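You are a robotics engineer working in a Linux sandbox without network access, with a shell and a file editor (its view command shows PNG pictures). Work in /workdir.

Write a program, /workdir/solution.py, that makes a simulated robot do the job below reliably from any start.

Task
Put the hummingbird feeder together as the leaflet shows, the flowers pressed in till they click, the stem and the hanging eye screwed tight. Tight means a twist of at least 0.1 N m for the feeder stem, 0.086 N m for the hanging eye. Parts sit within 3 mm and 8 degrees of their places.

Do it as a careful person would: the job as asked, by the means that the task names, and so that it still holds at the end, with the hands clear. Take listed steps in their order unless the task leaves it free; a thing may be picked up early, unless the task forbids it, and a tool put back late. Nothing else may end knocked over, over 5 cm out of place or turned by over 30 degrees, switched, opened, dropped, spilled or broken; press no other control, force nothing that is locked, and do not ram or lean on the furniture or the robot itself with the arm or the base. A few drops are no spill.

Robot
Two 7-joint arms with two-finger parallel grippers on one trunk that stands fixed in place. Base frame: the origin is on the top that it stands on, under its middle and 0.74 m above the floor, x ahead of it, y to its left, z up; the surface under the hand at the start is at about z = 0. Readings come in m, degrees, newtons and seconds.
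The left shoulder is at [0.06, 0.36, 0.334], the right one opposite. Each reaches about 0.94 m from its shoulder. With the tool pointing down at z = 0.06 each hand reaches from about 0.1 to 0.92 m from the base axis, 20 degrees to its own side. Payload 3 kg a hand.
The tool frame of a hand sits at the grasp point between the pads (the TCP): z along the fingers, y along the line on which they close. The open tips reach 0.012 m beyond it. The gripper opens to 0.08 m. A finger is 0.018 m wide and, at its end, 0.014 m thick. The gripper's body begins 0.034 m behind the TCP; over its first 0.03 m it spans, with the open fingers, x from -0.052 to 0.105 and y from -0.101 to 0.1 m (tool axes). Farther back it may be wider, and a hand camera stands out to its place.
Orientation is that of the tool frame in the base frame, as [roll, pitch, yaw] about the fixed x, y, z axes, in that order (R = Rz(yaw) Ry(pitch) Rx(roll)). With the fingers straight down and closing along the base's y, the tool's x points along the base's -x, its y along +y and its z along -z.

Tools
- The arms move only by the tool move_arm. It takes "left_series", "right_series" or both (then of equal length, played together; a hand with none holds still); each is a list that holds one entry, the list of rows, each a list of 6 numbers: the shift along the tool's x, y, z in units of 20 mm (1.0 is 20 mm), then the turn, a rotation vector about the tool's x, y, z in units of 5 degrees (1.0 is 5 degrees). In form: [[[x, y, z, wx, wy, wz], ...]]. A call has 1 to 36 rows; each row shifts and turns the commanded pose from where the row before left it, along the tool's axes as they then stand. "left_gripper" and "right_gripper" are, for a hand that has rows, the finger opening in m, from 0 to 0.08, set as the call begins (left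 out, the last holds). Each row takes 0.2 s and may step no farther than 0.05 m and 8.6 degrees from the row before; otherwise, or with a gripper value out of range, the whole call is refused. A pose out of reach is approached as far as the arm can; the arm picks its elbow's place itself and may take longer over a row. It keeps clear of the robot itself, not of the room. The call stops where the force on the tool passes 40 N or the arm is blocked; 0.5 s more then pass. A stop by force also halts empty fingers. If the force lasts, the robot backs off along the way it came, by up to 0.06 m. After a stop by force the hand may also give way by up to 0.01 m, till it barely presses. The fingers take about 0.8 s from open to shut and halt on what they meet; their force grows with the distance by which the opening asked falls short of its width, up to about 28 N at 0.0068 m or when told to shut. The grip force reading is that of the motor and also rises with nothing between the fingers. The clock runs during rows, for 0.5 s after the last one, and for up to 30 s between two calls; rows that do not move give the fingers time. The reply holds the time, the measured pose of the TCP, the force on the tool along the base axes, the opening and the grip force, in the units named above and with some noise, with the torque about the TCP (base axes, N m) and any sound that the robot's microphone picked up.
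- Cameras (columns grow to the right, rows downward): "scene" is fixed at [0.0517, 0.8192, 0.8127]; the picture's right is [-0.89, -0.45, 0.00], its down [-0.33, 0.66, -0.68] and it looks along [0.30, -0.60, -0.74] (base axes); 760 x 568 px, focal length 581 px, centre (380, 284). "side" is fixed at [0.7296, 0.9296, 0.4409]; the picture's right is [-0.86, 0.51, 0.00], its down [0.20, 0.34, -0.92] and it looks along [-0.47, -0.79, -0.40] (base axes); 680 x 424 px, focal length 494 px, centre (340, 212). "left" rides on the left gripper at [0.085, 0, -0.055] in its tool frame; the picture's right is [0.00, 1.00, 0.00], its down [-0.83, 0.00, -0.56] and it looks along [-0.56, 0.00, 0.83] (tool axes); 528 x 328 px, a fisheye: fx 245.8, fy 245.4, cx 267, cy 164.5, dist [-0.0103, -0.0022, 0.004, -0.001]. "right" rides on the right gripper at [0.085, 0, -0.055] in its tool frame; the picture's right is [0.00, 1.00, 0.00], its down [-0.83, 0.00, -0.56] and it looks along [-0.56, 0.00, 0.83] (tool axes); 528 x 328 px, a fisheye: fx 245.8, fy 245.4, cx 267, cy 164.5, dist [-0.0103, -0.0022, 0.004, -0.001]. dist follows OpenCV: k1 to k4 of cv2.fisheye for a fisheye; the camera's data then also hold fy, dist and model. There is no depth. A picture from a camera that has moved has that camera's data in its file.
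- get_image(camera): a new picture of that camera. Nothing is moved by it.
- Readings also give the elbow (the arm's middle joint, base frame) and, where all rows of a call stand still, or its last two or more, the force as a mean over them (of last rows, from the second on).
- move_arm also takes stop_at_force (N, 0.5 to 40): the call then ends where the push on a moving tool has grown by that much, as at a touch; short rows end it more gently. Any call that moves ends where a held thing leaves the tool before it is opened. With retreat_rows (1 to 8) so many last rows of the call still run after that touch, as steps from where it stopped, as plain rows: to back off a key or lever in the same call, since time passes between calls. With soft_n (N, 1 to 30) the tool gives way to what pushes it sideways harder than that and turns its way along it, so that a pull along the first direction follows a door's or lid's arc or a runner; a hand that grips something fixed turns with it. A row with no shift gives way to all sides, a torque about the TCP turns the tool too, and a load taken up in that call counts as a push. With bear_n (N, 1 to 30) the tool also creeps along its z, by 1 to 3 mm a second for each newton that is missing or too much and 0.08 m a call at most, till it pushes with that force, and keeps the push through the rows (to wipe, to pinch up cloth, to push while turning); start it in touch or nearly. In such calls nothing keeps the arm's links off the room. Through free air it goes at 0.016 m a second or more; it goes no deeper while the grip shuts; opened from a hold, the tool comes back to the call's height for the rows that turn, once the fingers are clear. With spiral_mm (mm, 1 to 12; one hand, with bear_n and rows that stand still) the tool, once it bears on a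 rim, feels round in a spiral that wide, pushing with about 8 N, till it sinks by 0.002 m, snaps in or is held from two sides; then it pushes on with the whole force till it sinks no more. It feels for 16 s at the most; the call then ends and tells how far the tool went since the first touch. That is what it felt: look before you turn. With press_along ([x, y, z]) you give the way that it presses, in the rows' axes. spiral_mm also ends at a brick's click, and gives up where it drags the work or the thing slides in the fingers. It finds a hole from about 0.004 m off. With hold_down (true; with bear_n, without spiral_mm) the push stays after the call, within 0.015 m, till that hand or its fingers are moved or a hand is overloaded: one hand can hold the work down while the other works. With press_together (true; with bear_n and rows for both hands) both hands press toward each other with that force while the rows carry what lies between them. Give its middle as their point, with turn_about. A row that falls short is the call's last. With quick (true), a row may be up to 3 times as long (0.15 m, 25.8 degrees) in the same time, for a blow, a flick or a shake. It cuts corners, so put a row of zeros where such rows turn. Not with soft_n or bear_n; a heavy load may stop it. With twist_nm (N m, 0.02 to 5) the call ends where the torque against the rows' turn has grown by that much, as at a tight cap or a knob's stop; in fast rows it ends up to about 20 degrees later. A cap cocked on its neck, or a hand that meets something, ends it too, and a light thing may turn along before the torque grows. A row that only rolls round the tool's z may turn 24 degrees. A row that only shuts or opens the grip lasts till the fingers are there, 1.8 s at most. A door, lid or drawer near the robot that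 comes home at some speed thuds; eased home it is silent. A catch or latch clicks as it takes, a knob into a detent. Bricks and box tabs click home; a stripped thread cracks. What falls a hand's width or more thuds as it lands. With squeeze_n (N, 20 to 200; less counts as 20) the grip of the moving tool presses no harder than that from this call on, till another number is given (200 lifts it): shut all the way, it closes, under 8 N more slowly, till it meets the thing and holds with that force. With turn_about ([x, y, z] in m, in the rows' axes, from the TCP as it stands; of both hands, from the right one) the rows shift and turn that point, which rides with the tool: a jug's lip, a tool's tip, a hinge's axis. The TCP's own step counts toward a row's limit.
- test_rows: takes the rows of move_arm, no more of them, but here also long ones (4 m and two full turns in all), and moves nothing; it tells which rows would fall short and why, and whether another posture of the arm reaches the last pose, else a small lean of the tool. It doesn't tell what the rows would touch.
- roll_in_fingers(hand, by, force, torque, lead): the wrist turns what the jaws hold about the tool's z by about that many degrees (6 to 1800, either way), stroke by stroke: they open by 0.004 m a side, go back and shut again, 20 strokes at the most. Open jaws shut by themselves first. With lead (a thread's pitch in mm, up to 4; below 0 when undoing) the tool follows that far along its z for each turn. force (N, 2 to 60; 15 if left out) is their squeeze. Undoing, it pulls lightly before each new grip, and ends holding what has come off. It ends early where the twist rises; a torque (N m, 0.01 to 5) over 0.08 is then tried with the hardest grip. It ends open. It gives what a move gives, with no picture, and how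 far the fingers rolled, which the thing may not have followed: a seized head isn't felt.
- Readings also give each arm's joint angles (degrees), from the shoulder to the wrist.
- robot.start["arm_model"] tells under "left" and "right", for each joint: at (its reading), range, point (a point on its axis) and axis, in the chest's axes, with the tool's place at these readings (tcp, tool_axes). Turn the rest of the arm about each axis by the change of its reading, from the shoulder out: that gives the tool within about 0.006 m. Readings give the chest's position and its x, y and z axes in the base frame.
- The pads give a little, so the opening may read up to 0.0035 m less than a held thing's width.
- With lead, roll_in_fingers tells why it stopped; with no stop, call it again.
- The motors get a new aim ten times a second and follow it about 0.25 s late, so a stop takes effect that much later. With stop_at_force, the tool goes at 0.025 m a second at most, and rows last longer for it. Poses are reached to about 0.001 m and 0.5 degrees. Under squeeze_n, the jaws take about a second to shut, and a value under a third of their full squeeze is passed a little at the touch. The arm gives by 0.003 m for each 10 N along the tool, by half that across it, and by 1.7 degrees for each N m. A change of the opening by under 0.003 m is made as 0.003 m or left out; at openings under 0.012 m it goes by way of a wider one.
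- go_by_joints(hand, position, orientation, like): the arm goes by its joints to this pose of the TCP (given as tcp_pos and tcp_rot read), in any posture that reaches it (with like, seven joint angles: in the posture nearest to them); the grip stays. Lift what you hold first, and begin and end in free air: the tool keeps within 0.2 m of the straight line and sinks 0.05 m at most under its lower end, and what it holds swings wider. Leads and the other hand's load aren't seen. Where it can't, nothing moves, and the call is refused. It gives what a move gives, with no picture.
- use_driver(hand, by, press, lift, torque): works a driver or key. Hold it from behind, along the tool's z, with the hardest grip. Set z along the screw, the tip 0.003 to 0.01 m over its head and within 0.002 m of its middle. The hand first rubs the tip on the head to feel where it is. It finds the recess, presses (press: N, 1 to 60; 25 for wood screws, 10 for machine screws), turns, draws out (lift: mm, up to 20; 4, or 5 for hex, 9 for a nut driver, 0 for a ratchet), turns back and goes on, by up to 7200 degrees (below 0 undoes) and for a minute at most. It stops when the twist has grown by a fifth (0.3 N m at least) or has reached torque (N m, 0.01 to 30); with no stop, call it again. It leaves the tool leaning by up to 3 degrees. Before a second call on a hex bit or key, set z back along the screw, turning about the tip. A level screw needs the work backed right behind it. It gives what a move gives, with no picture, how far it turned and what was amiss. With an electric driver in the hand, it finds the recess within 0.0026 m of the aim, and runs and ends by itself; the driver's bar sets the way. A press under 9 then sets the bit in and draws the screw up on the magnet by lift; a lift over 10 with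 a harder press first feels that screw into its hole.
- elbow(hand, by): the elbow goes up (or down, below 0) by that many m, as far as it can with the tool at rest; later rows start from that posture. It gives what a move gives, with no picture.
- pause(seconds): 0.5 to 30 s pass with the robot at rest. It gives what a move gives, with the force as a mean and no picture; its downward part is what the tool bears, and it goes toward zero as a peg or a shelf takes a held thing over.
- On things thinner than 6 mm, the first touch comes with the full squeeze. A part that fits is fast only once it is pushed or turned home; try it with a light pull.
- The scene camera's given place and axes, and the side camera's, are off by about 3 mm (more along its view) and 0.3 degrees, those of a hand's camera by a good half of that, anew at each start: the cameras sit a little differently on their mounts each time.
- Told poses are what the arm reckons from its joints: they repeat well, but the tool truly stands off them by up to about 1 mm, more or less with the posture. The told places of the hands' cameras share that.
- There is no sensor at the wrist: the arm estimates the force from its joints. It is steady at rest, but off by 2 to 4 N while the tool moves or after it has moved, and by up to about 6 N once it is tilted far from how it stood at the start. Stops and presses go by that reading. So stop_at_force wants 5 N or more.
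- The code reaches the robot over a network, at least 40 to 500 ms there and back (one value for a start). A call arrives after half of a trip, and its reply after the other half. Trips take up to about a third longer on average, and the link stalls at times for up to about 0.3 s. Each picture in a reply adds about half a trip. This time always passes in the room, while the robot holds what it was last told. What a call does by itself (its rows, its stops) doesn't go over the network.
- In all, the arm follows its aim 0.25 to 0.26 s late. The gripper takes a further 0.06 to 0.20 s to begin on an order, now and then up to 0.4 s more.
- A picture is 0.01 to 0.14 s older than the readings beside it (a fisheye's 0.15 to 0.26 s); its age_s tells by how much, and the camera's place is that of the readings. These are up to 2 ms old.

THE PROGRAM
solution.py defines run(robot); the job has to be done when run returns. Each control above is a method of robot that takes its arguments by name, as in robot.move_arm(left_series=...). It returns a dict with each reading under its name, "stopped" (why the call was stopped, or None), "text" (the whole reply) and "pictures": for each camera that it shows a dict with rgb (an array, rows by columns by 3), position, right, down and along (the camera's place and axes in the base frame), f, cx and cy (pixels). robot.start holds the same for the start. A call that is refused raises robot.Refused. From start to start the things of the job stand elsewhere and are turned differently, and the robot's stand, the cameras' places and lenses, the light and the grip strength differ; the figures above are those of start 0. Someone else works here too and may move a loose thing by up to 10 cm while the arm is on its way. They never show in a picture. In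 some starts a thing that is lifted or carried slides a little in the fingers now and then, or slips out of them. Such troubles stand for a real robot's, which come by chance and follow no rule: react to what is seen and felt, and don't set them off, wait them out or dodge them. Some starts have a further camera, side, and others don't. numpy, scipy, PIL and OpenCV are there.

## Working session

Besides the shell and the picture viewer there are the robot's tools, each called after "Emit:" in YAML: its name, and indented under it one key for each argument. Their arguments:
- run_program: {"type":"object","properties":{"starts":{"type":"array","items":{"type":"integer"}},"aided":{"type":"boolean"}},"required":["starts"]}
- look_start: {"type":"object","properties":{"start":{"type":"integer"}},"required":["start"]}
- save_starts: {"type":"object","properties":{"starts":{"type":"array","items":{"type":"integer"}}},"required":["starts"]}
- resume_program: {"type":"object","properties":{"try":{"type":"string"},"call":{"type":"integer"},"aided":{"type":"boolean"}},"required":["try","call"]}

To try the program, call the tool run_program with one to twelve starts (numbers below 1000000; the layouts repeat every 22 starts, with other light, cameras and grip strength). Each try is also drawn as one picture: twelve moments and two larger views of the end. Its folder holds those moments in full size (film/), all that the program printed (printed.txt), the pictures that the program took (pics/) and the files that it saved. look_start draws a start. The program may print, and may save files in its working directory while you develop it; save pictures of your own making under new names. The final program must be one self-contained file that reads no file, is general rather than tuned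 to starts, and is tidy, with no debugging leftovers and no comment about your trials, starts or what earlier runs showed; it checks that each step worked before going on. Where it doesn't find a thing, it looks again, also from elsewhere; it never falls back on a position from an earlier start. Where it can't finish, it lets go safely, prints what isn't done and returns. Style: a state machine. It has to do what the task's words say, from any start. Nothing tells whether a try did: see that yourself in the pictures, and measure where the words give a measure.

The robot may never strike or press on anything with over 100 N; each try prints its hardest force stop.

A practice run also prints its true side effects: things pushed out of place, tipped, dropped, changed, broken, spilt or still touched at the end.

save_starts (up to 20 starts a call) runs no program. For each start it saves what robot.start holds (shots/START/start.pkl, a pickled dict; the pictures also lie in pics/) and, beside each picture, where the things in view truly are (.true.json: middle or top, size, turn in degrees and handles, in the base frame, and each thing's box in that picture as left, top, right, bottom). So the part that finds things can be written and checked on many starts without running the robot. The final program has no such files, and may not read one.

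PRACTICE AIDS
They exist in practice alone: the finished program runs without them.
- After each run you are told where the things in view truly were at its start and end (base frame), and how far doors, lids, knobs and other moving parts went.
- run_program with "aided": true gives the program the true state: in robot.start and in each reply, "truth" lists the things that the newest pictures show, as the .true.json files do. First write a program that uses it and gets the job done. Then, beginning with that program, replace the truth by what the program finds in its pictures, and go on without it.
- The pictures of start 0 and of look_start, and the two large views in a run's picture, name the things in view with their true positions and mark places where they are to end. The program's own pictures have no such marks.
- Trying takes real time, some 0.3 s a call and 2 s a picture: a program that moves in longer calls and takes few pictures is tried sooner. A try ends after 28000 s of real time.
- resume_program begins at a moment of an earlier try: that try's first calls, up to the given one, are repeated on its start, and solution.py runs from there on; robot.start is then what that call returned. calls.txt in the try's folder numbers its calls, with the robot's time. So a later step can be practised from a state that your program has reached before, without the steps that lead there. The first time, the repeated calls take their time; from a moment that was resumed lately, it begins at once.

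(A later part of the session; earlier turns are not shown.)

```bash
cd /workdir; cat src/a_head.py src/b_kin.py src/c_shapes.py
```

```text
"""Assembles the hummingbird feeder of the leaflet with two arms and their hand cameras."""
import cv2
import numpy as np
from scipy import ndimage
from scipy.spatial import ConvexHull, cKDTree
from scipy.spatial.transform import Rotation

HANDS = ("left", "right")
UP = np.array([0.0, 0.0, 1.0])
MM = 0.001


# --------------------------------------------------------------------------------------------
# Poses (4 x 4 matrices; metres and degrees)
# --------------------------------------------------------------------------------------------

def unit(v):
    v = np.asarray(v, float)
    return v / np.maximum(np.linalg.norm(v, axis=-1, keepdims=True), 1e-12)


def pose(position=(0, 0, 0), rotation=np.eye(3)):
    T = np.eye(4)
    T[:3, :3] = rotation
    T[:3, 3] = position
    return T


def shift(x=0.0, y=0.0, z=0.0):
    return pose((x, y, z))


def turn(axis, degrees):
    """Turn about x, y or z (0, 1, 2); an array of angles gives a stack of poses."""
    a = np.radians(degrees)
    T = np.zeros(np.shape(a) + (4, 4))
    i, j = (axis + 1) % 3, (axis + 2) % 3
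    T[..., axis, axis] = T[..., 3, 3] = 1.0
    T[..., i, i] = T[..., j, j] = np.cos(a)
    T[..., j, i] = np.sin(a)
    T[..., i, j] = -np.sin(a)
    return T


def inv(T):
    out = np.zeros_like(T)
    out[..., :3, :3] = np.swapaxes(T[..., :3, :3], -1, -2)
    out[..., :3, 3] = -np.einsum("...ij,...j->...i", out[..., :3, :3], T[..., :3, 3])
    out[..., 3, 3] = 1.0
    return out


def apply(T, points):
    return np.asarray(points, float) @ np.swapaxes(T[..., :3, :3], -1, -2) + (
        T[:3, 3] if T.ndim == 2 else T[..., None, :3, 3])


def moved(T, by):
    """The pose shifted along the base axes."""
    return pose(by) @ T


def nudge(step):
    """The pose of a small step: three shifts, then a rotation vector in radians."""
    return pose(step[:3], Rotation.from_rotvec(step[3:6]).as_matrix())


def rotvec(R):
    return Rotation.from_matrix(R).as_rotvec()


def angle(a, b):
    return np.degrees(np.arccos(np.clip(np.sum(unit(a) * unit(b), axis=-1), -1, 1)))


def gap_between(A, B):
    """Distance (m) and angle (degrees) between two poses."""
    return (np.linalg.norm(A[:3, 3] - B[:3, 3]),
            np.degrees(np.linalg.norm(rotvec(A[:3, :3].T @ B[:3, :3]))))


def blend(A, B, share):
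    R = A[:3, :3] @ Rotation.from_rotvec(share * rotvec(A[:3, :3].T @ B[:3, :3])).as_matrix()
    return pose(A[:3, 3] + share * (B[:3, 3] - A[:3, 3]), R)


def heading(v):
    return np.degrees(np.arctan2(v[1], v[0]))


def wrap(degrees, period=360.0):
    return (degrees + period / 2) % period - period / 2


def frame(position, z, y):
    """The pose with this z axis and a y axis as near to y as can be."""
    z = unit(z)
    x = unit(np.cross(y, z))
    return pose(position, np.stack([x, np.cross(z, x), z], axis=1))


DOWN = turn(1, 180.0)


# --------------------------------------------------------------------------------------------
# Arm kinematics (joint angles as they are read, in degrees; the left arm mirrors the right)
# --------------------------------------------------------------------------------------------

SHOULDER = np.array([0.06, -0.36, 0.334])
UPPER_ARM, ELBOW_OFFSET, FOREARM, WRIST_OFFSET, WRIST_TO_TCP = 0.316, 0.0825, 0.384, 0.088, 0.207
JOINT_RANGE = np.array([[-164, 164], [-99, 99], [-164, 164], [6, 174], [-164, 164], [-33, 179],
                        [-209, 119]], float)
JOINT_SIGN = np.array([1, 1, 1, -1, 1, -1, 1.0])
JOINT_ZERO = np.array([0, 0, 0, 0, 0, 180, 0.0])
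LINKS = [pose(SHOULDER), turn(0, -90), turn(0, 90) @ shift(z=UPPER_ARM),
         shift(ELBOW_OFFSET) @ turn(0, 90), shift(-ELBOW_OFFSET) @ turn(0, -90) @ shift(z=FOREARM),
         turn(0, 90), shift(WRIST_OFFSET) @ turn(0, 90)]
FLANGE = shift(z=WRIST_TO_TCP) @ turn(2, 180)
MIRROR = np.diag([1.0, -1.0, 1.0, 1.0])


def sided(hand, T):
    return MIRROR @ T @ MIRROR if hand == "left" else T


def link_frames(hand, joints):
    """The frames of the seven links and of the tool, shape (..., 8, 4, 4)."""
    q = np.asarray(joints, float) * JOINT_SIGN + JOINT_ZERO
    T, frames = np.eye(4), []
    for i, link in enumerate(LINKS):
        T = T @ link @ turn(2, q[..., i])
        frames.append(T)
    frames.append(T @ FLANGE)
    return sided(hand, np.stack(frames, axis=-3))


def tool_pose(hand, joints):
    return link_frames(hand, joints)[..., 7, :, :]


def postures(hand, T, margin=4.0, step=4.0):
    """All the joint angles that put the tool at T, sampled along the last joint."""
    T = sided(hand, T)
    q7 = np.arange(JOINT_RANGE[6, 0] + margin, JOINT_RANGE[6, 1] - margin, step)
    wrist = T @ inv(FLANGE) @ turn(2, -q7) @ inv(LINKS[6])
    v = apply(inv(wrist), SHOULDER[None])[:, 0]
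    upper, lower = np.hypot(UPPER_ARM, ELBOW_OFFSET), np.hypot(FOREARM, ELBOW_OFFSET)
    cosine = (upper ** 2 + lower ** 2 - np.sum(v * v, axis=1)) / (2 * upper * lower)
    q4 = (np.arccos(np.clip(cosine, -1, 1)) - np.pi - np.arctan2(ELBOW_OFFSET, UPPER_ARM)
          - np.arctan2(ELBOW_OFFSET, FOREARM))
    ux = ELBOW_OFFSET * (1 - np.cos(q4)) - UPPER_ARM * np.sin(q4)
    uy = ELBOW_OFFSET * np.sin(q4) - UPPER_ARM * np.cos(q4) - FOREARM
    ok = np.tile((np.abs(cosine) < 1) & (np.abs(v[:, 2]) < np.abs(ux)), 2)
    q5 = np.arcsin(np.clip(v[:, 2] / ux, -1, 1))
    q5 = np.concatenate([q5, np.pi - q5])[ok]
    q7, q4, ux, uy, v, wrist = (np.concatenate([a, a])[ok] for a in (q7, q4, ux, uy, v, wrist))
    q6 = np.arctan2(uy, ux * np.cos(q5)) - np.arctan2(v[:, 1], v[:, 0])
    q4, q5, q6 = np.degrees([q4, q5, q6])
    R = wrist @ inv(LINKS[3] @ turn(2, q4) @ LINKS[4] @ turn(2, q5) @ LINKS[5] @ turn(2, q6))
    found = []
    for s in (1, -1):
        q1 = np.degrees(np.arctan2(s * R[:, 1, 2], s * R[:, 0, 2]))
        q2 = s * np.degrees(np.arccos(np.clip(R[:, 2, 2], -1, 1)))
        q3 = np.degrees(np.arctan2(s * R[:, 2, 1], -s * R[:, 2, 0]))
        found.append(np.stack([q1, q2, q3, -q4, wrap(q5), wrap(180 - q6), q7], axis=1))
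    found = np.concatenate(found)
    return found[joint_margin(found) > margin]


def joint_margin(joints):
    return np.minimum(joints - JOINT_RANGE[:, 0], JOINT_RANGE[:, 1] - joints).min(axis=-1)


def jacobian(hand, frames):
    """Tool shift (m) and turn (radians) for a radian of each joint."""
    axes = frames[..., :7, :3, 2] * (JOINT_SIGN * (-1 if hand == "left" else 1))[:, None]
    levers = frames[..., 7:, :3, 3] - frames[..., :7, :3, 3]
    return np.swapaxes(np.concatenate([np.cross(axes, levers), axes], axis=-1), -1, -2)


def follow(hand, joints, poses):
    """The joint angles with which the arm tracks these tool poses; None where it cannot."""
    track = []
    q = np.array(joints, float)
    for T in poses:
        for _ in range(6):
            frames = link_frames(hand, q)
            error = np.concatenate([T[:3, 3] - frames[7, :3, 3],
                                    rotvec(T[:3, :3] @ frames[7, :3, :3].T)])
            if np.abs(error).max() < 2e-4:
                break
            J = jacobian(hand, frames)
            q = q + np.degrees(J.T @ np.linalg.solve(J @ J.T + 1e-5 * np.eye(6), error))
        else:
            return None
        if joint_margin(q) < 1.5 or np.abs(q - (track[-1] if track else joints)).max() > 20:
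            return None
        track.append(q)
    return np.array(track)


# --------------------------------------------------------------------------------------------
# Shapes: unions of convex solids, given in mm
# --------------------------------------------------------------------------------------------

class Solid:
    """A convex body: its corners, its face planes and points along its edges."""

    def __init__(self, corners_mm):
        self.corners = np.asarray(corners_mm, float) * MM
        self.middle = self.corners.mean(axis=0)
        hull = ConvexHull(self.corners)
        self.volume = hull.volume
        self.triangles = self.corners[hull.simplices]
        self.planes = np.unique(hull.equations.round(7), axis=0)
        spacing = max(1.2 * MM, np.ptp(self.corners, axis=0).max() / 60)
        rows = []
        for face, (triangle, neighbours) in enumerate(zip(hull.simplices, hull.neighbors)):
            for k, other in enumerate(neighbours):
                n0, n1 = hull.equations[face, :3], hull.equations[other, :3]
                if other < face or n0 @ n1 > 0.9999:
                    continue
                a, b = self.corners[np.delete(triangle, k)]
                count = max(1, round(np.linalg.norm(b - a) / spacing))
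                rows += [(a + (b - a) * (i + 0.5) / count, unit(b - a), n0, n1)
                         for i in range(count)]
        self.edges = np.array(rows)

    def entry(self, origin, rays):
        """How far along each ray (1 is its end) it enters the solid; inf where it misses."""
        slope = rays @ self.planes[:, :3].T
        slope[np.abs(slope) < 1e-12] = 1e-12
        t = -(self.planes[:, :3] @ origin + self.planes[:, 3]) / slope
        enter = np.where(slope < 0, t, -np.inf).max(axis=1)
        leave = np.where(slope > 0, t, np.inf).min(axis=1)
        return np.where((enter < leave) & (leave > 0), enter, np.inf)

    def distance(self, points):
        """Distance from the solid, never too large; negative inside."""
        return (points @ self.planes[:, :3].T + self.planes[:, 3]).max(axis=-1)

    def surface(self, spacing):
        points = [self.corners]
        for a, b, c in self.triangles:
            n = int(max(np.linalg.norm(b - a), np.linalg.norm(c - a), np.linalg.norm(c - b))
                    / (0.5 * spacing)) + 1
            i, j = np.triu_indices(n + 1)
            points.append(a + np.outer(i / n, b - a) + np.outer((j - i) / n, c - a))
        return thinned(np.concatenate(points), 0.75 * spacing)


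def thinned(points, spacing):
    _, first = np.unique(np.floor(points / spacing).astype(int), axis=0, return_index=True)
    return points[np.sort(first)]


def placed(corners, at):
    return corners if at is None else apply(at, corners)


def box(x, y, z, at=None):
    return Solid(placed(np.array([(a, b, c) for a in x for b in y for c in z], float), at))


def circle(radius, z=0.0, sides=24, centre=(0, 0)):
    a = np.arange(sides) * 2 * np.pi / sides
    r = radius * 2 / (1 + np.cos(np.pi / sides))
    return np.stack([centre[0] + r * np.cos(a), centre[1] + r * np.sin(a), np.full(sides, z)], 1)


def square(side, z, centre=(0, 0)):
    return np.array([(centre[0] + a * side / 2, centre[1] + b * side / 2, z)
                     for a, b in ((1, 1), (-1, 1), (-1, -1), (1, -1))])


def lathe(profile, sides=24, at=None):
    """A convex solid of revolution from (radius, z) pairs."""
    return Solid(placed(np.concatenate([circle(r, z, sides) for r, z in profile]), at))


def loop_edges(corners_mm, normal=UP, closed=True):
    """Points along a polygon that runs anticlockwise round the normal, with their tangent,
    outward direction and that normal."""
    corners = np.asarray(corners_mm, float) * MM
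    rows = []
    for a, b in list(zip(corners, np.roll(corners, -1, axis=0)))[:None if closed else -1]:
        count = max(1, round(np.linalg.norm(b - a) / (1.2 * MM)))
        skip = 1 if count > 4 else 0
        rows += [(a + (b - a) * (i + 0.5) / count, unit(b - a), np.cross(unit(b - a), normal),
                  normal) for i in range(skip, count - skip)]
    return np.array(rows)


class Shape:
    """A rigid thing of one colour cue; holes are dark patches on its faces."""

    def __init__(self, cue, solids, holes=(), spacing=3.0, hidden=()):
        self.cue, self.solids = cue, list(solids)
        self.holes = np.concatenate(holes) if holes else np.zeros((0, 4, 3))
        self.bodies = self.solids + list(hidden)
        self.corners = np.concatenate([s.corners for s in self.bodies])
        self.middle = np.average([s.middle for s in self.solids], axis=0,
                                 weights=[s.volume ** (2 / 3) for s in self.solids])
        self.radius = np.linalg.norm(self.corners - self.middle, axis=1).max()
        self.edges = np.concatenate([s.edges for s in self.solids])
        self.cloud = np.concatenate([s.surface(spacing * MM) for s in self.bodies])

    def entry(self, origin, rays):
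        return np.min([s.entry(origin, rays) for s in self.bodies], axis=0)

    def distance(self, points):
        return np.min([s.distance(points) for s in self.bodies], axis=0)

    def contours(self, eye):
        """What shows from this point: (cue, points, outward directions) of outline and holes."""
        p, t, n0, n1 = np.moveaxis(self.edges, 1, 0)
        rim = np.sum((eye - p) * n0, axis=1) * np.sum((eye - p) * n1, axis=1) < 0
        p, out = p[rim], unit(np.cross(t[rim], p[rim] - eye))
        out *= np.sign(np.sum(out * (n0 + n1)[rim], axis=1))[:, None]
        rays = p + 1.0 * MM * out - eye
        free = np.all([np.isinf(s.entry(eye, rays)) for s in self.solids], axis=0)
        free &= self.entry(eye, rays) > 1
        found = [(self.cue, p[free], out[free])]
        if len(self.holes):
            p, t, side, normal = np.moveaxis(self.holes, 1, 0)
            out = unit(np.cross(t, p - eye))
            out *= np.sign(np.sum(out * side, axis=1))[:, None]
            free = (angle(eye - p, normal) < 68) & (self.entry(eye, p + MM * normal - eye) > 1)
            found.append(("dark", p[free], out[free]))
        return found


QUARTERS = [turn(2, a) for a in (0, 90, 180, 270)]

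PERCH_PEG, PERCH_TOP, PERCH_BAR_X, PERCH_BAR_Z = 18.0, 36.0, 31.0, 21.0
PERCH = Shape("red", [
    box((-4, 4), (-4, 4), (0, PERCH_PEG)),
    box((-6, 6), (-6, 6), (PERCH_PEG, PERCH_TOP)),
    box((6, PERCH_BAR_X), (-3, 3), (PERCH_BAR_Z - 3, PERCH_BAR_Z + 3)),
    lathe([(2.8, -22), (2.8, 22)], 12, shift(PERCH_BAR_X, 0, PERCH_BAR_Z) @ turn(0, 90))])

FLOWER_PEG, FLOWER_DISC, FLOWER_TOP = 10.0, 12.5, 24.0
PETAL = np.array([(x, s * y, z) for x, y in ((0, 3), (10.2, 5.8), (13.6, 2.9), (15.1, 0.9))
                  for s in (-1, 1) for z in (FLOWER_PEG, FLOWER_DISC)])
FLOWER = Shape("yellow", [
    lathe([(4, 0), (4, FLOWER_PEG)], 16),
    lathe([(6.5, FLOWER_DISC), (6.5, FLOWER_TOP - 1), (5.5, FLOWER_TOP)], 16),
    *(Solid(apply(turn(2, a), PETAL)) for a in range(0, 360, 60))],
    [loop_edges(circle(1.8, FLOWER_TOP, 10))])

EYE_NUT, EYE_RING_Z, EYE_RING_RADIUS = 16.0, 26.8, 10.2
RING_PIECE = np.concatenate([apply(turn(1, a), circle(2.2, 0, 8, (EYE_RING_RADIUS, 0)))
                             for a in (-11.25, 11.25)])
EYE = Shape("brass", [
    lathe([(12.6, 0), (12.6, EYE_NUT - 1), (11.6, EYE_NUT)]),
    *(Solid(apply(shift(z=EYE_RING_Z) @ turn(1, a), RING_PIECE))
      for a in np.arange(-225, 46, 22.5))])

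STEM_NUT, STEM_COLLAR, STEM_THREAD, STEM_TOP = 16.0, 73.5, 142.0, 150.0
STEM = Shape("brass", [
    lathe([(12.6, 0), (12.6, STEM_NUT - 1), (11.6, STEM_NUT)]),
    lathe([(6, STEM_NUT), (6, STEM_COLLAR - 3.5)], 16),
    lathe([(11, STEM_COLLAR - 3.5), (11, STEM_COLLAR)]),
    lathe([(3, STEM_COLLAR), (3, STEM_THREAD)], 12),
    lathe([(2.5, STEM_THREAD), (2.5, STEM_TOP)], 12)])

BEAD_TOP = 18.0
BEAD = Shape("teal", [lathe([(8.5, 0), (12.2, 6), (12.2, 12), (8.5, BEAD_TOP)])])

MOAT_TOP = 30.0
MOAT = Shape("green", [lathe([(25, 0), (25, MOAT_TOP)], 36)],
             [loop_edges(circle(3.5, MOAT_TOP, 16))], 5)

GUARD_DOME, GUARD_TOP = 28.0, 48.0
GUARD = Shape("red", [lathe([(14.2, GUARD_DOME), (14.2, GUARD_TOP)], 32)],
              [loop_edges(circle(3.5, GUARD_TOP, 16))], 7,
              [lathe([(70, 0), (45, 19), (14, GUARD_DOME - 0.5)], 32)])

COVER_PLATE, COVER_TOP, PORT_RADIUS = 8.0, 22.0, 52.5
COVER = Shape("red", [
    lathe([(76, 0), (76, COVER_PLATE)], 64), lathe([(17, COVER_PLATE), (17, COVER_TOP)], 32)],
    [loop_edges(square(16.6, COVER_TOP)),
     *(loop_edges(apply(Q, circle(4.3, COVER_PLATE, 16, (PORT_RADIUS, 0)))) for Q in QUARTERS)], 7)

SOCKET_RADIUS, SOCKET_TOP, BASIN_RIM, POST_TOP, STUD_TOP = 90.0, 28.0, 32.0, 54.0, 64.0
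BASIN = Shape("pale", [
    lathe([(60, 0), (75, BASIN_RIM)], 48),
    *(box((SOCKET_RADIUS - 9, SOCKET_RADIUS + 9), (-9, 9), (0, SOCKET_TOP), Q) for Q in QUARTERS),
    *(box((70, SOCKET_RADIUS - 9), (-3, 3), (6, SOCKET_TOP - 4), Q) for Q in QUARTERS),
    box((-8, 8), (-8, 8), (BASIN_RIM, POST_TOP))],
    [loop_edges(apply(Q, square(9.0, SOCKET_TOP, (SOCKET_RADIUS, 0)))) for Q in QUARTERS], 6,
    [lathe([(2.5, POST_TOP), (2.5, STUD_TOP)], 12)])

BLOCK_TOP = 26.0
BLOCK = Shape("green", [box((-103, 103), (-140, 140), (0, BLOCK_TOP))], spacing=9)

LEAFLET = Shape("pale", [Solid([(x, y, z) for y in (-210, 210) for x, z in
                                ((0, 0), (0, 4), (186, 265), (193, 265), (193, 0))])], spacing=16)
```

```bash
cd /workdir; cat src/d_vision.py tmp/lib.py tmp/dev1.py
```

```text
# --------------------------------------------------------------------------------------------
# Pictures, colour cues and the fit of a shape to its contours
# --------------------------------------------------------------------------------------------

def ramp(value, low, high):
    return np.clip((value - low) / (high - low), 0, 1)


def sample(image, uv):
    flat = uv.reshape(-1, uv.shape[-2], 2).astype(np.float32)
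    out = cv2.remap(image, flat, None, cv2.INTER_LINEAR, borderMode=cv2.BORDER_REPLICATE)
    return out.reshape(uv.shape[:-1] + image.shape[2:])


class View:
    """A picture, the pose of its camera (x right, y down, z ahead) and what blocks its sight."""

    def __init__(self, picture, camera=None, blockers=()):
        self.rgb = np.asarray(picture["rgb"], np.float32)
        self.size = np.array(self.rgb.shape[1::-1])
        self.camera = camera if camera is not None else pose(
            picture["position"], np.stack([picture[k] for k in ("right", "down", "along")], 1))
        self.focal = np.array([picture["f"], picture.get("fy", picture["f"])])
        self.centre = np.array([picture["cx"], picture["cy"]])
        self.dist = np.asarray(picture["dist"]) if picture.get("model") == "fisheye" else None
        self.blockers = list(blockers)
        self.cues = {}

    @property
    def eye(self):
        return self.camera[:3, 3]

    def bent(self, theta):
        if self.dist is None:
            return np.tan(np.minimum(theta, 1.5))
        t2, k = np.minimum(theta, 1.6) ** 2, self.dist
        return theta * (1 + t2 * (k[0] + t2 * (k[1] + t2 * (k[2] + t2 * k[3]))))

    def project(self, points):
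        p = (points - self.eye) @ self.camera[:3, :3]
        r = np.maximum(np.hypot(p[..., 0], p[..., 1]), 1e-9)
        return self.centre + self.focal * p[..., :2] * (
            self.bent(np.arctan2(r, p[..., 2])) / r)[..., None]

    def rays(self, uv):
        p = (np.asarray(uv, float) - self.centre) / self.focal
        r = np.maximum(np.linalg.norm(p, axis=-1, keepdims=True), 1e-9)
        table = np.linspace(0, 1.5, 600)
        theta = np.interp(r, self.bent(table), table)
        return np.concatenate([p / r * np.sin(theta), np.cos(theta)], -1) @ self.camera[:3, :3].T

    def on_level(self, uv, z):
        rays = self.rays(uv)
        return self.eye + rays * ((z - self.eye[2]) / np.minimum(rays[..., 2:], -1e-3))

    def inside(self, uv, border=3):
        ok = np.all((uv > border) & (uv < self.size - 1 - border), axis=-1)
        return ok & (np.linalg.norm((uv - self.centre) / self.focal, axis=-1) < 1.04)

    def unblocked(self, points, blockers=()):
        free = np.ones(len(points), bool)
        for shape, T in self.blockers + list(blockers):
            eye = apply(inv(T), self.eye)
            rays = apply(inv(T), points) - eye
            near = np.linalg.norm(np.cross(unit(rays), shape.middle - eye), axis=1) < shape.radius
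            if near.any():
                free[near] &= shape.entry(eye, rays[near]) > 1
        return free

    def silhouette(self, shape, T, grow=0, solids=None):
        mask = np.zeros(self.size[::-1], np.uint8)
        for solid in solids or shape.bodies:
            points = apply(T, solid.corners)
            if (angle(points - self.eye, self.camera[:3, 2]) < 88).all():
                hull = cv2.convexHull((self.project(points) * 8).round().astype(np.int32))
                cv2.fillConvexPoly(mask, hull, 1, cv2.LINE_8, 3)
        return cv2.dilate(mask, np.ones((2 * grow + 1,) * 2, np.uint8)) > 0

    def cue(self, name):
        """How much each pixel looks like this colour, from 0 to 1."""
        if not self.cues:
            self.cues = colour_cues(self.rgb)
        return self.cues[name]


def colour_cues(rgb):
    """The colour cast is taken from the wooden top, whose shades lie along warm = amber."""
    r, g, b = np.moveaxis(np.log(cv2.GaussianBlur(rgb, (0, 0), 0.7) + 10), 2, 0)
    warm, amber = r - g, g - b
    wood = (warm > 0.15) & (warm < 0.6) & (amber > 0.1) & (amber < 0.6) & (g > 3.9)
    cast = np.median((warm - amber)[wood]) if wood.mean() > 0.05 else 0.0
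    lean = warm - amber - cast
    level = np.percentile(warm[wood] + amber[wood], 70) / 2 if wood.mean() > 0.05 else 0.32
    not_green = ramp(warm, -0.2, -0.05)
    cues = {
        "red": ramp(lean, 0.2, 0.6) * ramp(warm, 0.2, 0.4),
        "yellow": ramp(-lean, 0.2, 0.5) * not_green,
        "brass": np.maximum(ramp(-lean, 0.15, 0.4), ramp(amber - level, 0.12, 0.32)) * not_green,
        "teal": ramp(-warm, 0.1, 0.4) * ramp(-amber, -0.12, 0.02),
        "green": ramp(-warm, 0.0, 0.25) * ramp(amber, 0.0, 0.12),
        "pale": ramp(level - (np.abs(warm) + np.abs(amber)) / 2, 0.2 * level, 0.6 * level)
        * ramp(g, 3.8, 4.3),
        "wood": ramp(-np.abs(lean), -0.25, -0.15) * ramp(warm + amber, 0.7 * level, 1.2 * level),
        "dark": -1.4 * np.maximum(np.maximum(r, g), b)}
    return {name: image.astype(np.float32) for name, image in cues.items()}


def measure_edges(view, cue, points, outward, reach):
    """Looks across each contour point for the step where the cue ends. Gives the step's offset
    (pixels, outward), its weight (0 where there is none) and the pixels to a metre."""
    uv = view.project(points)
    normal = view.project(points + 1e-4 * outward) - uv
    scale = np.linalg.norm(normal, axis=1)
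    normal /= scale[:, None]
    steps = np.arange(-reach - 2.5, reach + 2.6, 0.5)
    profile = sample(view.cue(cue), uv[:, None] + steps[:, None] * normal[:, None])
    kernel = np.array([1, 1, 1, 1, 0.6, 0, -0.6, -1, -1, -1, -1]) / 4.6
    drop = ndimage.correlate1d(profile, kernel, axis=1)[:, 5:-5]
    steps = steps[5:-5]
    best = np.argmax(np.minimum(drop, 0.9) * np.exp(-0.35 * (steps / reach) ** 2) + 0.05 * drop, 1)
    weight = ramp(drop[np.arange(len(best)), best], 0.15, 0.45)
    offset = steps[best]
    if reach <= 3:
        fine = np.arange(-2.5, 2.6, 0.25)
        for _ in range(2):
            colour = sample(view.rgb, uv[:, None] + (offset[:, None] + fine)[..., None]
                            * normal[:, None])
            inner, outer = colour[:, :3].mean(axis=1), colour[:, -3:].mean(axis=1)
            contrast = np.maximum(np.sum((inner - outer) ** 2, axis=1), 1e-6)
            share = np.einsum("nkc,nc->nk", colour - outer[:, None], inner - outer)
            share = np.clip(share / contrast[:, None], 0, 1)
            offset = offset + np.clip(share.sum(axis=1) * 0.25 - 2.625, -1, 1)
        weight = weight * ramp(np.sqrt(contrast), 8, 30)
    return offset, weight, scale / 1e-4


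class Fit:
    """A pose and how well the pictures bear it out."""

    def __init__(self, T, support=0.0, count=0, spread=np.inf):
        self.T, self.support, self.count, self.spread = T, support, count, spread


def contour_rows(shape, T, views, blockers, reach):
    """Every visible contour point as (point, outward, offset, weight, scale, view number)."""
    rows = []
    for number, view in enumerate(views):
        for cue, points, outward in shape.contours(apply(inv(T), view.eye)):
            points, outward = apply(T, points), outward @ T[:3, :3].T
            seen = view.inside(view.project(points))
            seen[seen] = view.unblocked(points[seen], blockers)
            if seen.any():
                points, outward = points[seen], outward[seen]
                rows.append(np.column_stack([
                    points, outward, *measure_edges(view, cue, points, outward, reach),
                    np.full(len(points), number)]))
    return np.concatenate(rows) if rows else np.zeros((0, 10))


def fit_shape(shape, T, views, prior=None, blockers=(), reaches=(7, 7, 5, 3, 3, 2, 2)):
    """Moves the pose till the contours lie on the edges in the pictures. The prior is a pose
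    with the expected errors (m, degrees) along and about given axes: (pose, axes, six sigmas)."""
    anchor, axes, sigma = prior or (T, np.eye(3), (0.02,) * 3 + (40,) * 3)
    stiffness = np.kron(np.eye(2), axes.T) / np.array(
        [*sigma[:3], *np.radians(sigma[3:])])[:, None]
    pivot = apply(anchor, shape.middle)
    fit = Fit(T)
    for reach in reaches:
        rows = contour_rows(shape, fit.T, views, blockers, reach)
        if len(rows) < 8:
            return Fit(fit.T)
        points, outward, (offset, weight, scale) = rows[:, :3], rows[:, 3:6], rows[:, 6:9].T
        middle = apply(fit.T, shape.middle)
        J = np.hstack([outward, np.cross(points - middle, outward)]) * scale[:, None]
        away = np.concatenate([middle - pivot, rotvec(fit.T[:3, :3] @ anchor[:3, :3].T)])
        step = np.zeros(6)
        for _ in range(4):
            w = weight / (1 + ((offset - J @ step) / (0.25 * reach)) ** 2) / (0.4 * reach) ** 2
            H = J.T @ (J * w[:, None]) + stiffness.T @ stiffness
            step = np.linalg.solve(H, J.T @ (w * offset) - stiffness.T @ stiffness @ away)
        good = (weight > 0.3) & (np.abs(offset - J @ step) < 1.0)
        fit = Fit(pose(middle) @ nudge(step) @ pose(-middle) @ fit.T, good.mean(), good.sum(),
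                  np.sqrt(np.linalg.eigvalsh(np.linalg.inv(H)[:3, :3]).max()))
    return fit


# --------------------------------------------------------------------------------------------
# The fingers in their own camera: they tell where that camera sits on its mount
# --------------------------------------------------------------------------------------------

CAMERA_MOUNT = frame([0.085, 0, -0.055], [-0.5628, 0, 0.8266], [-0.8266, 0, -0.5628])
PAD_NEAR, PAD_FAR, PAD_BACK, PAD_TIP, PAD_THICK = 10.95, -8.05, -5.72, 7.88, 8.0


class Pads:
    """The edges of the dark finger pads that stand out in the hand's own picture."""

    middle = np.zeros(3)

    def __init__(self, opening):
        inner = opening / MM / 2
        outer = inner + PAD_THICK
        front = loop_edges([(PAD_NEAR, outer, PAD_BACK), (PAD_NEAR, outer, PAD_TIP),
                            (PAD_NEAR, inner + 1, PAD_TIP)], (1, 0, 0), closed=False)
        back = loop_edges([(PAD_FAR, inner + 1, PAD_BACK), (PAD_FAR, outer, PAD_BACK),
                           (PAD_NEAR, outer, PAD_BACK)], (0, 0, -1), closed=False)
        edges = np.concatenate([front, back])
        self.edges = np.concatenate([edges, edges * (1, -1, 1)])

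    def contours(self, eye):
        p, t, side, _ = np.moveaxis(self.edges, 1, 0)
        out = unit(np.cross(t, p - eye))
        return [("dark", p, out * np.sign(np.sum(out * side, axis=1))[:, None])]


def calibrate_camera(pictures, opening):
    """The camera's pose in the tool frame, from pictures of the fingers at one opening."""
    views = [View(picture, CAMERA_MOUNT) for picture in pictures]
    pads = Pads(opening)
    prior = (np.eye(4), np.eye(3), (0.002,) * 3 + (0.15,) * 3)
    fits = [fit_shape(pads, shift(a * 0.55, b, a * 0.835), views, prior)
            for a in (-0.003, 0, 0.003) for b in (-0.003, 0, 0.003)]
    best = max(fits, key=lambda fit: fit.support)
    return inv(best.T) @ CAMERA_MOUNT, best.support
import glob,pickle,time,sys,json
for _f in sorted(glob.glob('/workdir/src/[a-y]_*.py')): exec(compile(open(_f).read(),_f,'exec'))
from PIL import Image
np.set_printoptions(precision=3,suppress=True,linewidth=200)
def save(rows,name='/workdir/tmp/v.png'):
    R=[]
    for r in rows:
        h=max(i.shape[0] for i in r); R.append(np.hstack([np.pad(i,((0,h-i.shape[0]),(0,2),(0,0))) for i in r]))
    w=max(r.shape[1] for r in R)
    Image.fromarray(np.vstack([np.pad(r,((0,2),(0,w-r.shape[1]),(0,0))) for r in R])).save(name)
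def grid(ims,cols,name='/workdir/tmp/v.png'): save([ims[i:i+cols] for i in range(0,len(ims),cols)],name)
def overlay(view,shape,T,size=300,half=None,blockers=(),text='',cue=None):
    rows=contour_rows(shape,T,[view],blockers,2)
    c=view.project(apply(T,shape.middle))
    uv=view.project(rows[:,:3])
    if half is None: half=max(np.abs(uv-c).max()+6,12) if len(uv) else 60
    s=size/(2*half); M=np.array([[s,0,size/2-s*c[0]],[0,s,size/2-s*c[1]]])
    src=(255*(view.rgb/255)**0.8) if cue is None else np.dstack([view.cue(cue)*255]*3)
    im=cv2.warpAffine(src.astype(np.uint8),M,(size,size),flags=cv2.INTER_CUBIC)
    for p,r in zip(uv,rows):
        q=(M@[*p,1]*16).round().astype(int)
        cv2.circle(im,tuple(q),14,(0,255,0) if r[7]>0.3 and abs(r[6])<1 else (0,80,255),-1,cv2.LINE_AA,4)
    cv2.putText(im,text,(2,12),0,0.42,(255,255,255),1)
    return im
def start(n): return pickle.load(open(f'/workdir/shots/{n}/start.pkl','rb'))

import pickle,time
np.set_printoptions(precision=4,suppress=True,linewidth=200)
def told(s,h): return pose(s[h+'_tcp_pos'],Rotation.from_euler('xyz',s[h+'_tcp_rot'],degrees=True).as_matrix())
CAM=frame([0.085,0,-0.055],[-0.564,0,0.826],[-0.826,0,-0.564])
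class B:
    def __init__(s,robot):
        s.r=robot; s.last=robot.start; s.shots={}
    def T(s,h): return told(s.last,h)
    def q(s,h): return np.array(s.last[h+'_joint angles'])
    def line(s,h,T,quiet=False,step=0.03,**kw):
        A=s.T(h); d,a=gap_between(A,T); n=int(max(d/step,a/8))+1
        rows=[];P=A
        for k in range(1,n+1):
            Q=blend(A,T,k/n); D=inv(P)@Q; P=Q
            rows.append(list(D[:3,3]/0.02)+list(np.degrees(rotvec(D[:3,:3]))/5))
        pred=follow(h,s.q(h),[blend(A,T,k/n) for k in range(1,n+1)])
        t=s.last['t']
        s.last=s.r.move_arm(**{h+'_series':[rows]},**kw)
        if not quiet: print('line',h,'%.4f %.2f'%gap_between(s.T(h),T),s.last['stopped'],'dq',None if pred is None else (s.q(h)-pred[-1]).round(1),'dt %.1f'%(s.last['t']-t))
    def go(s,h,T):
        P=postures(h,T); q=s.q(h)
        cost=np.abs(P-q).max(1)+2*np.abs(P[:,2])+3*np.maximum(0,25-joint_margin(P))+3*np.maximum(0,15-P[:,5])
        like=P[np.argmin(cost)]
        t=s.last['t'];rt=time.time()
        try:
            s.last=s.r.go_by_joints(hand=h,position=list(T[:3,3]),orientation=list(Rotation.from_matrix(T[:3,:3]).as_euler('xyz',degrees=True)),like=list(like))
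        except s.r.Refused as e:
            print('REFUSED',e,like); return
        print('go',h,'%.4f %.2f'%gap_between(s.T(h),T),s.last['stopped'],like.round(),'dq',(s.q(h)-like).round(1),'move %.0f dt %.1f real %.1f'%(np.abs(like-q).max(),s.last['t']-t,time.time()-rt))
    def grip(s,h,w,**kw):
        s.last=s.r.move_arm(**{h+'_series':[[[0]*6]],h+'_gripper':w},**kw)
        print('grip',h,w,s.last[h+'_finger_gap'],s.last[h+'_gripper_force'])
    def snap(s,h,name):
        s.last=s.r.pause(seconds=0.5)
        r=s.r.get_image(camera=h)
        s.shots[name]=dict(pic=r['pictures'][h],hand=h,pose={k:s.T(k) for k in HANDS},q={k:s.q(k) for k in HANDS},gap={k:s.last[k+'_finger_gap'] for k in HANDS},truth=r.get('truth'))
    def view(s,h,name,c,yaw,pitch,d):
        R=turn(2,yaw)@turn(1,-pitch)@DOWN
        C=R@CAM; T=moved(R,np.array(c)-C[:3,2]*d-C[:3,3])
        s.go(h,T); s.snap(h,name)
def thing(robot,name):
    T=robot.start['truth']
    return [t for t in T if t['name']==name]
def run(robot):
    b=B(robot)
    b.go('right',moved(DOWN,[0.4,-0.4,0.35]))
    b.go('left',moved(DOWN,[0.4,0.3,0.3]))
    c=[0.365,0.300,0.012]
    for k,(y,p,d) in enumerate([(0,-20,0.16),(0,0,0.16),(0,20,0.16),(-60,25,0.16),(-60,-20,0.13),(60,22,0.16),(60,-20,0.13)]): b.view('left',f'cover_{k}',c,y,p,d)
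    b.line('left',moved(b.T('left'),[0,0,0.15]))
    b.go('left',moved(DOWN,[0.35,0.07,0.25]))
    c=[0.342,0.072,0.04]
    for k,(y,p,d) in enumerate([(0,-25,0.22),(0,0,0.18),(0,25,0.19),(-45,35,0.18),(-45,-20,0.15),(-90,35,0.18),(-90,0,0.15),(-135,0,0.15),(-135,30,0.18)]): b.view('left',f'basin_{k}',c,y,p,d)
    b.line('left',moved(b.T('left'),[0,0,0.2]))
    b.go('left',moved(DOWN,[0.42,0.15,0.3]))
    b.go('right',moved(turn(2,90)@DOWN,[0.42,-0.25,0.35]))
    for k,(y,z) in enumerate([(0,0.3),(90,0.3),(-90,0.3),(0,0.22)]):
        b.go('left',moved(turn(2,y)@DOWN,[0.42,0.15,z]))
        if k==0: b.view('right','x',[0.42,0.15,0.335],90,56,0.27)
        b.snap('right',f'hand_{k}')
    b.grip('left',0.0); b.snap('right','hand_4'); b.snap('left','own_0')
    b.grip('left',0.012); b.snap('left','own_1')
    b.grip('left',0.03); b.snap('left','own_2')
    b.grip('left',0.08); b.snap('left','own_3')
    b.go('right',moved(turn(2,90)@DOWN,[0.42,-0.25,0.35]))
    b.go('right',moved(DOWN,[0.408,-0.168,0.22]))
    b.grip('right',0.03)
    b.line('right',moved(DOWN,[0.408,-0.168,0.135]))
    b.grip('right',0.0)
    b.line('right',moved(DOWN,[0.408,-0.168,0.25]))
    b.snap('right','stemown_0')
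    b.line('right',moved(DOWN,[0.408,-0.168,0.40]))
    b.go('left',moved(turn(2,-90)@DOWN,[0.42,0.15,0.28]))
    b.view('left','stem_0',[0.408,-0.168,0.30],-90,56,0.25)
    b.view('left','stem_1',[0.408,-0.168,0.285],-90,75,0.23)
    pickle.dump(b.shots,open('shots.pkl','wb'))
```

```bash
cd /workdir; cat tmp/shapefit.py tmp/t2.py tmp/tr.py tmp/meas.py; ls start0/pics runs/004_start0 runs/006_start17; python -c "
import json;d=json.load(open('shots/0/pics/000_scene.true.json'));print(json.dumps(d)[:3000])"
```

```text
exec(open('tmp/lib.py').read())
S6=pickle.load(open('runs/006_start17/shots.pkl','rb'));S4=pickle.load(open('runs/004_start0/shots.pkl','rb'))
CAL={(4,h):calibrate_camera([start(0)['pictures'][h]],0.0801)[0] for h in HANDS}
CAL.update({(6,h):calibrate_camera([start(17)['pictures'][h]],0.0801)[0] for h in HANDS})
def fingers(g): return Shape('dark',[box((-11,11),(s*g*500,s*(g*500+w)),z) for s in(-1,1) for w,z in((15,(-7,13)),(30,(-36,-7)))],spacing=20)
def V(k):
    if k in S4 and not k.startswith(('cover','basin','stem_')): s=S4[k];T=pose(*s['pose']);C=CAL[4,s['hand']];g=0.08
    else: s=S6[k];T=s['pose'][s['hand']];C=CAL[6,s['hand']];g=s['gap'][s['hand']]
    return View(s['pic'],T@C,[(fingers(g),T)])
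def shapefit(make,p0,names,insts,iters=4,sig=1.0,show=None):
    p=np.array(p0,float); insts=[list(i) for i in insts]
    for it in range(iters):
        sh=make(*p); pert=[make(*(p+0.2*np.eye(len(p))[k])) for k in range(len(p))]
        nv=sum(len(i[1]) for i in insts); N=len(p)+6*len(insts)+3*nv
        A=[];b=[];W=[];c0=len(p)+6*len(insts)
        for ii,I in enumerate(insts):
            f=fit_shape(sh,I[0],I[1],I[2] if len(I)>2 else None,reaches=(7,7,5,3,2,2) if it==0 else (2,2)); I[0]=T=f.T
            if it==iters-1: print('inst',ii,T[:3,3]*1000,'tilt %.1f yaw %.1f sup %.2f'%(angle(T[:3,2],UP),heading(T[:3,0]),f.support))
            for v in I[1]:
                rows=contour_rows(sh,T,[v],(),2); J=np.zeros((len(rows),N))
                P,O,off,w,sc=rows[:,:3],rows[:,3:6],rows[:,6],rows[:,7],rows[:,8]
                for k,s2 in enumerate(pert):
                    r2=np.concatenate([np.hstack([apply(T,a),o@T[:3,:3].T]) for _,a,o in s2.contours(apply(inv(T),v.eye))])
                    d,j=cKDTree(np.hstack([r2[:,:3],r2[:,3:]*0.004])).query(np.hstack([P,O*0.004]))
                    J[:,k]=np.where(d<0.0015,np.clip(np.sum((r2[j,:3]-P)*O,1)/0.2,-0.0015,0.0015),0)*sc
                J[:,len(p)+6*ii:len(p)+6*ii+6]=np.hstack([O,np.cross(P-apply(T,sh.middle),O)*20])*sc[:,None]*1e-3
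                J[:,c0:c0+3]=O*sc[:,None]*1e-3; c0+=3
                A.append(J);b.append(off);W.append(w)
        A,b,W=np.concatenate(A),np.concatenate(b),np.concatenate(W)
        L=np.r_[np.full(len(p),1/sig),np.full(6*len(insts),0.1),np.full(3*nv,1/0.15)]**2; x=np.zeros(N)
        for _ in range(5):
            w=W/(1+((b-A@x)/0.5)**2)/0.8**2; H=A.T@(A*w[:,None])+np.diag(L); x=np.linalg.solve(H,A.T@(w*b))
        p+=x[:len(p)]
    sd=np.sqrt(np.diag(np.linalg.inv(H)))
    print(' '.join(f'{n}={a:.2f}({s:.2f})' for n,a,s in zip(names.split(),p,sd)),'| med res %.2f px, view offs %.2f'%(np.median(np.abs((b-A@x)[W>0.5])),x[-3*nv:].std()))
    sh=make(*p)
    return [overlay(v,sh,I[0],240) for I in insts for v in I[1]]
def best(sh,Ts,views): return max((fit_shape(sh,T,views) for T in Ts),key=lambda f:f.support).T
def at(c,R,m): return pose(np.array(c)-R[:3,:3]@(np.array(m)*MM),R[:3,:3])
exec(open('tmp/shapefit.py').read())
ims=[]
def perch(pg,pz,hw,top,bx,bz,aw,az0,az1,br,bl): return Shape('red',[box((-pg,pg),(-pg,pg),(0,pz)),box((-hw,hw),(-hw,hw),(pz,top)),box((hw,bx),(-aw,aw),(az0,az1)),lathe([(br,-bl),(br,bl)],12,shift(bx,0,bz)@turn(0,90))])
v1=[V(f'perch36_{k}') for k in (4,5,6,7,8,9)]
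T1=best(PERCH,[at([0.407,-0.385,0.009],turn(2,y)@turn(1,36),[14,0,18]) for y in (-134,46,-44,136)],v1)
v2=[V(f'perch90_{k}') for k in range(8)]
T2=best(PERCH,[at([0.343,-0.387,0.014],turn(2,y)@turn(0,90*s)@turn(2,23*s),[14,0,18]) for y in range(0,360,20) for s in(1,-1)],v2[2:])
ims+=shapefit(perch,[4,18,6,36,31,21,3,18,24,2.8,22],'pg pz hw top bx bz aw az0 az1 br bl',[(T1,v1),(T2,v2[2:])])
def flower(pr,pz,dz,nr,top,x1,y1,x2,y2,x3,y3,hr):
    P=np.array([(x,s*y,z) for x,y in((0,3),(x1,y1),(x2,y2),(x3,y3)) for s in(-1,1) for z in(pz,dz)])
    return Shape('yellow',[lathe([(pr,0),(pr,pz)],16),lathe([(nr,dz),(nr,top-1),(nr-1,top)],16),*(Solid(apply(turn(2,a),P)) for a in range(0,360,60))],[loop_edges(circle(hr,top,10))])
v1=[V(f'flower0_{k}') for k in range(4)]
T1=best(FLOWER,[pose([0.424,-0.007,0])@turn(2,y) for y in range(0,60,15)],v1)
ims+=shapefit(flower,[4,10,12.5,6.5,24,10.2,5.8,13.6,2.9,15.1,0.9,1.8],'pr pz dz nr top x1 y1 x2 y2 x3 y3 hr',[(T1,v1)])
def eye(nr,nz,rz,R,r,ch):
    RP=np.concatenate([apply(turn(1,a),circle(r,0,8,(R,0))) for a in(-11.25,11.25)])
    return Shape('brass',[lathe([(nr,0),(nr,nz-ch),(nr-ch,nz)]),*(Solid(apply(shift(z=rz)@turn(1,a),RP)) for a in np.arange(-225,46,22.5))])
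v1=[V(f'eye_{k}') for k in range(10)]
T1=best(EYE,[at([0.567,0.463,0.012],turn(2,y)@turn(0,90),[0,0,19.5]) for y in range(0,360,45)],v1[:4])
ims+=shapefit(eye,[12.6,16,26.8,10.2,2.2,1],'nr nz rz R r ch',[(T1,v1)])
def bead(r0,r1,z1,z2,r2,top): return Shape('teal',[lathe([(r0,0),(r1,z1),(r1,z2),(r2,top)])])
ims+=shapefit(bead,[8.5,12.2,6,12,8.5,18],'r0 r1 z1 z2 r2 top',[(pose([0.464,0.543,0]),[V(f'bead_{k}') for k in range(4)])])
def moat(r0,r1,top,hr): return Shape('green',[lathe([(r0,0),(r1,top)],36)],[loop_edges(circle(hr,top,16))],5)
ims+=shapefit(moat,[25,25,30,3.5],'r0 r1 top hr',[(pose([0.287,0.542,0]),[V(f'moat_{k}') for k in range(4)])])
def guard(r,z0,hr): return Shape('red',[lathe([(r,z0),(r,48)],32)],[loop_edges(circle(hr,48,16))],7)
ims+=shapefit(guard,[14.2,28,3.5],'r z0 hr',[(pose([0.411,0.348,0]),[V(f'guard_{k}') for k in range(4)])])
def cover(R,t,r,top,sq,pr,PR): return Shape('red',[lathe([(R,0),(R,t)],64),lathe([(r,t),(r,top)],32)],[loop_edges(square(sq,top)),*(loop_edges(apply(Q,circle(pr,t,16,(PR,0)))) for Q in QUARTERS)],20)
ims+=shapefit(cover,[76,8,17,22,16.6,4.3,52.5],'R t r top sq pr PR',[(pose([0.365,0.3,0])@turn(2,-173),[V(f'cover_{k}') for k in (0,1,2,4)])])
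def stem(nr,nz,sr,cr,c0,c1,rr,tz,tr): return Shape('brass',[lathe([(nr,0),(nr,nz-1),(nr-1,nz)]),lathe([(sr,nz),(sr,c0)],16),lathe([(cr,c0),(cr,c1)]),lathe([(rr,c1),(rr,tz)],12),lathe([(tr,tz),(tr,150)],12)])
ims+=shapefit(stem,[12.6,16,6,11,70,73.5,3,142,2.5],'nr nz sr cr c0 c1 rr tz tr',[(pose([0.386,-0.2,0.006]),[V(k) for k in('stemtop_0','stemtop_1','stemtop_2','stembase_0')]),(pose([0.408,-0.169,0.27]),[V('stem_0'),V('stem_1')])])
grid(ims,8)
import json,glob
for s in range(0,24):
    th={}
    for f in sorted(glob.glob(f'shots/{s}/pics/*.true.json')):
        for t in json.load(open(f))['things']:
            th[(t['name'],tuple(t['centre']))]=t
    print('---',s,len(th))
    by={}
    for k,t in sorted(th.items()):
        by.setdefault(t['name'],[]).append('(%.3f %.3f %.3f y%d t%d)'%(*t['centre'],t['yaw'],t['tilt']))
    print('; '.join(n.split()[-1]+' '+''.join(v) for n,v in by.items()))
exec(open('src/a_head.py').read()+open('src/b_kin.py').read())
import pickle
from PIL import Image
np.set_printoptions(precision=4,suppress=True,linewidth=200)
def proj(p,P):
    d=P-p['position']; x=d@p['right'];y=d@p['down'];z=d@p['along']
    r=np.hypot(x,y); th=np.arctan2(r,z); k=p['dist']; t2=th*th
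    s=th*(1+t2*(k[0]+t2*(k[1]+t2*(k[2]+t2*k[3]))))/np.maximum(r,1e-9)
    return np.stack([p['cx']+p['f']*x*s,p['cy']+p['fy']*y*s],-1)
def rect(p,o,u,v,ur,vr,ppm,grid=10,gamma=0.75):
    us=np.arange(ur[0],ur[1],1/ppm); vs=np.arange(vr[1],vr[0],-1/ppm)
    U,V=np.meshgrid(us,vs)
    uv=proj(p,np.array(o)+(U[...,None]*np.array(u)+V[...,None]*np.array(v))*1e-3).astype(np.float32)
    im=cv2.remap(p['rgb'],uv[...,0],uv[...,1],cv2.INTER_CUBIC)
    im=(255*(im/255.)**gamma).astype(np.uint8)
    for a in range(int(np.ceil(ur[0]/grid))*grid,ur[1],grid):
        c=int(round((a-ur[0])*ppm)); im[::4,c]=(0,0,255); cv2.putText(im,str(a),(c+1,11),0,0.36,(0,0,160),1)
    for a in range(int(np.floor(vr[0]/grid))*grid+grid,vr[1],grid):
        r=int(round((vr[1]-a)*ppm)); im[r,::4]=(0,0,255); cv2.putText(im,str(a),(1,r-1),0,0.36,(0,0,160),1)
    return im
def side(p,c,ur,vr,ppm,grid=10):
    d=np.array(c)-p['position']; d[2]=0; d=unit(d)
    return rect(p,c,np.cross(d,UP),UP,ur,vr,ppm,grid)
def save(rows,name='tmp/v.png'):
    R=[]
    for r in rows:
        h=max(i.shape[0] for i in r); R.append(np.hstack([np.pad(i,((0,h-i.shape[0]),(0,4),(0,0))) for i in r]))
    w=max(r.shape[1] for r in R)
    Image.fromarray(np.vstack([np.pad(r,((0,4),(0,w-r.shape[1]),(0,0))) for r in R])).save(name)
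S4=pickle.load(open('runs/004_start0/shots.pkl','rb'));S6=pickle.load(open('runs/006_start17/shots.pkl','rb'))
runs/004_start0:
calls.txt
film.png
printed.txt
shots.pkl
solution.py

runs/006_start17:
calls.txt
film.png
printed.txt
shots.pkl
solution.py

start0/pics:
000_left.json
000_left.png
000_right.json
000_right.png
000_scene.json
000_scene.png
000_side.json
000_side.png
{"time_s": 0.0, "things": [{"name": "feeder basin", "centre": [0.214, 0.117, 0.032], "size": [0.198, 0.198, 0.064], "yaw": -170.0, "tilt": 0, "foot_top_z": [0.0, 0.064], "box": [419, 252, 513, 342]}, {"name": "feeder cover", "centre": [0.22, 0.371, 0.011], "size": [0.153, 0.153, 0.022], "yaw": -176.0, "tilt": 0, "foot_top_z": [0.0, 0.022], "box": [364, 365, 462, 453]}, {"name": "perch", "centre": [0.338, -0.113, 0.026], "size": [0.04, 0.044, 0.036], "yaw": -90.0, "tilt": 3, "foot_top_z": [0.007, 0.045], "box": [449, 188, 469, 204]}, {"name": "perch", "centre": [0.484, -0.134, 0.009], "size": [0.04, 0.044, 0.036], "yaw": -71.0, "tilt": 36, "foot_top_z": [-0.017, 0.035], "box": [388, 172, 408, 189]}, {"name": "perch", "centre": [0.408, -0.377, 0.009], "size": [0.04, 0.044, 0.036], "yaw": -153.0, "tilt": 36, "foot_top_z": [-0.017, 0.035], "box": [459, 123, 476, 137]}, {"name": "perch", "centre": [0.342, -0.37, 0.014], "size": [0.04, 0.044, 0.036], "yaw": 53.0, "tilt": 90, "foot_top_z": [-0.014, 0.042], "box": [485, 129, 503, 144]}, {"name": "rain guard", "centre": [0.411, 0.348, 0.024], "size": [0.14, 0.14, 0.048], "yaw": -76.0, "tilt": 0, "foot_top_z": [0.0, 0.048], "box": [275, 321, 357, 388]}, {"name": "bead", "centre": [0.464, 0.543, 0.009], "size": [0.025, 0.025, 0.018], "yaw": 73.0, "tilt": 0, "foot_top_z": [0.0, 0.018], "box": [211, 423, 229, 440]}, {"name": "ant moat", "centre": [0.287, 0.542,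 0.015], "size": [0.052, 0.049, 0.03], "yaw": -139.0, "tilt": 0, "foot_top_z": [0.0, 0.03], "box": [302, 458, 340, 501]}, {"name": "feeding flower", "centre": [0.447, 0.06, 0.012], "size": [0.03, 0.03, 0.024], "yaw": 130.0, "tilt": 0, "foot_top_z": [0.0, 0.024], "box": [365, 232, 381, 244]}, {"name": "feeding flower", "centre": [0.176, -0.184, 0.012], "size": [0.03, 0.03, 0.024], "yaw": 155.0, "tilt": 180, "foot_top_z": [0.0, 0.024], "box": [531, 200, 546, 212]}, {"name": "feeding flower", "centre": [0.169, -0.317, 0.012], "size": [0.03, 0.03, 0.024], "yaw": -168.0, "tilt": 0, "foot_top_z": [0.0, 0.024], "box": [552, 166, 565, 177]}, {"name": "feeding flower", "centre": [0.424, -0.007, 0.012], "size": [0.03, 0.03, 0.024], "yaw": -10.0, "tilt": 0, "foot_top_z": [0.0, 0.024], "box": [390, 215, 405, 227]}, {"name": "feeder stem", "centre": [0.408, -0.168, 0.081], "size": [0.026, 0.026, 0.15], "yaw": -90.0, "tilt": 0, "foot_top_z": [0.006, 0.156], "box": [429, 123, 442, 180]}, {"name": "hanging eye", "centre": [0.567, 0.463, 0.012], "size": [0.03, 0.024, 0.039], "yaw": 135.0, "tilt": 91, "foot_top_z": [0.0, 0.024], "box": [187, 356, 213, 374]}, {"name": "leaflet", "centre": [0.631, 0.032, 0.133], "size": [0.42, 0.193, 0.265], "yaw": -91.0, "tilt": 0, "foot_top_z": [0.0, 0.265], "box": [188, 80, 387, 287]}]}
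```

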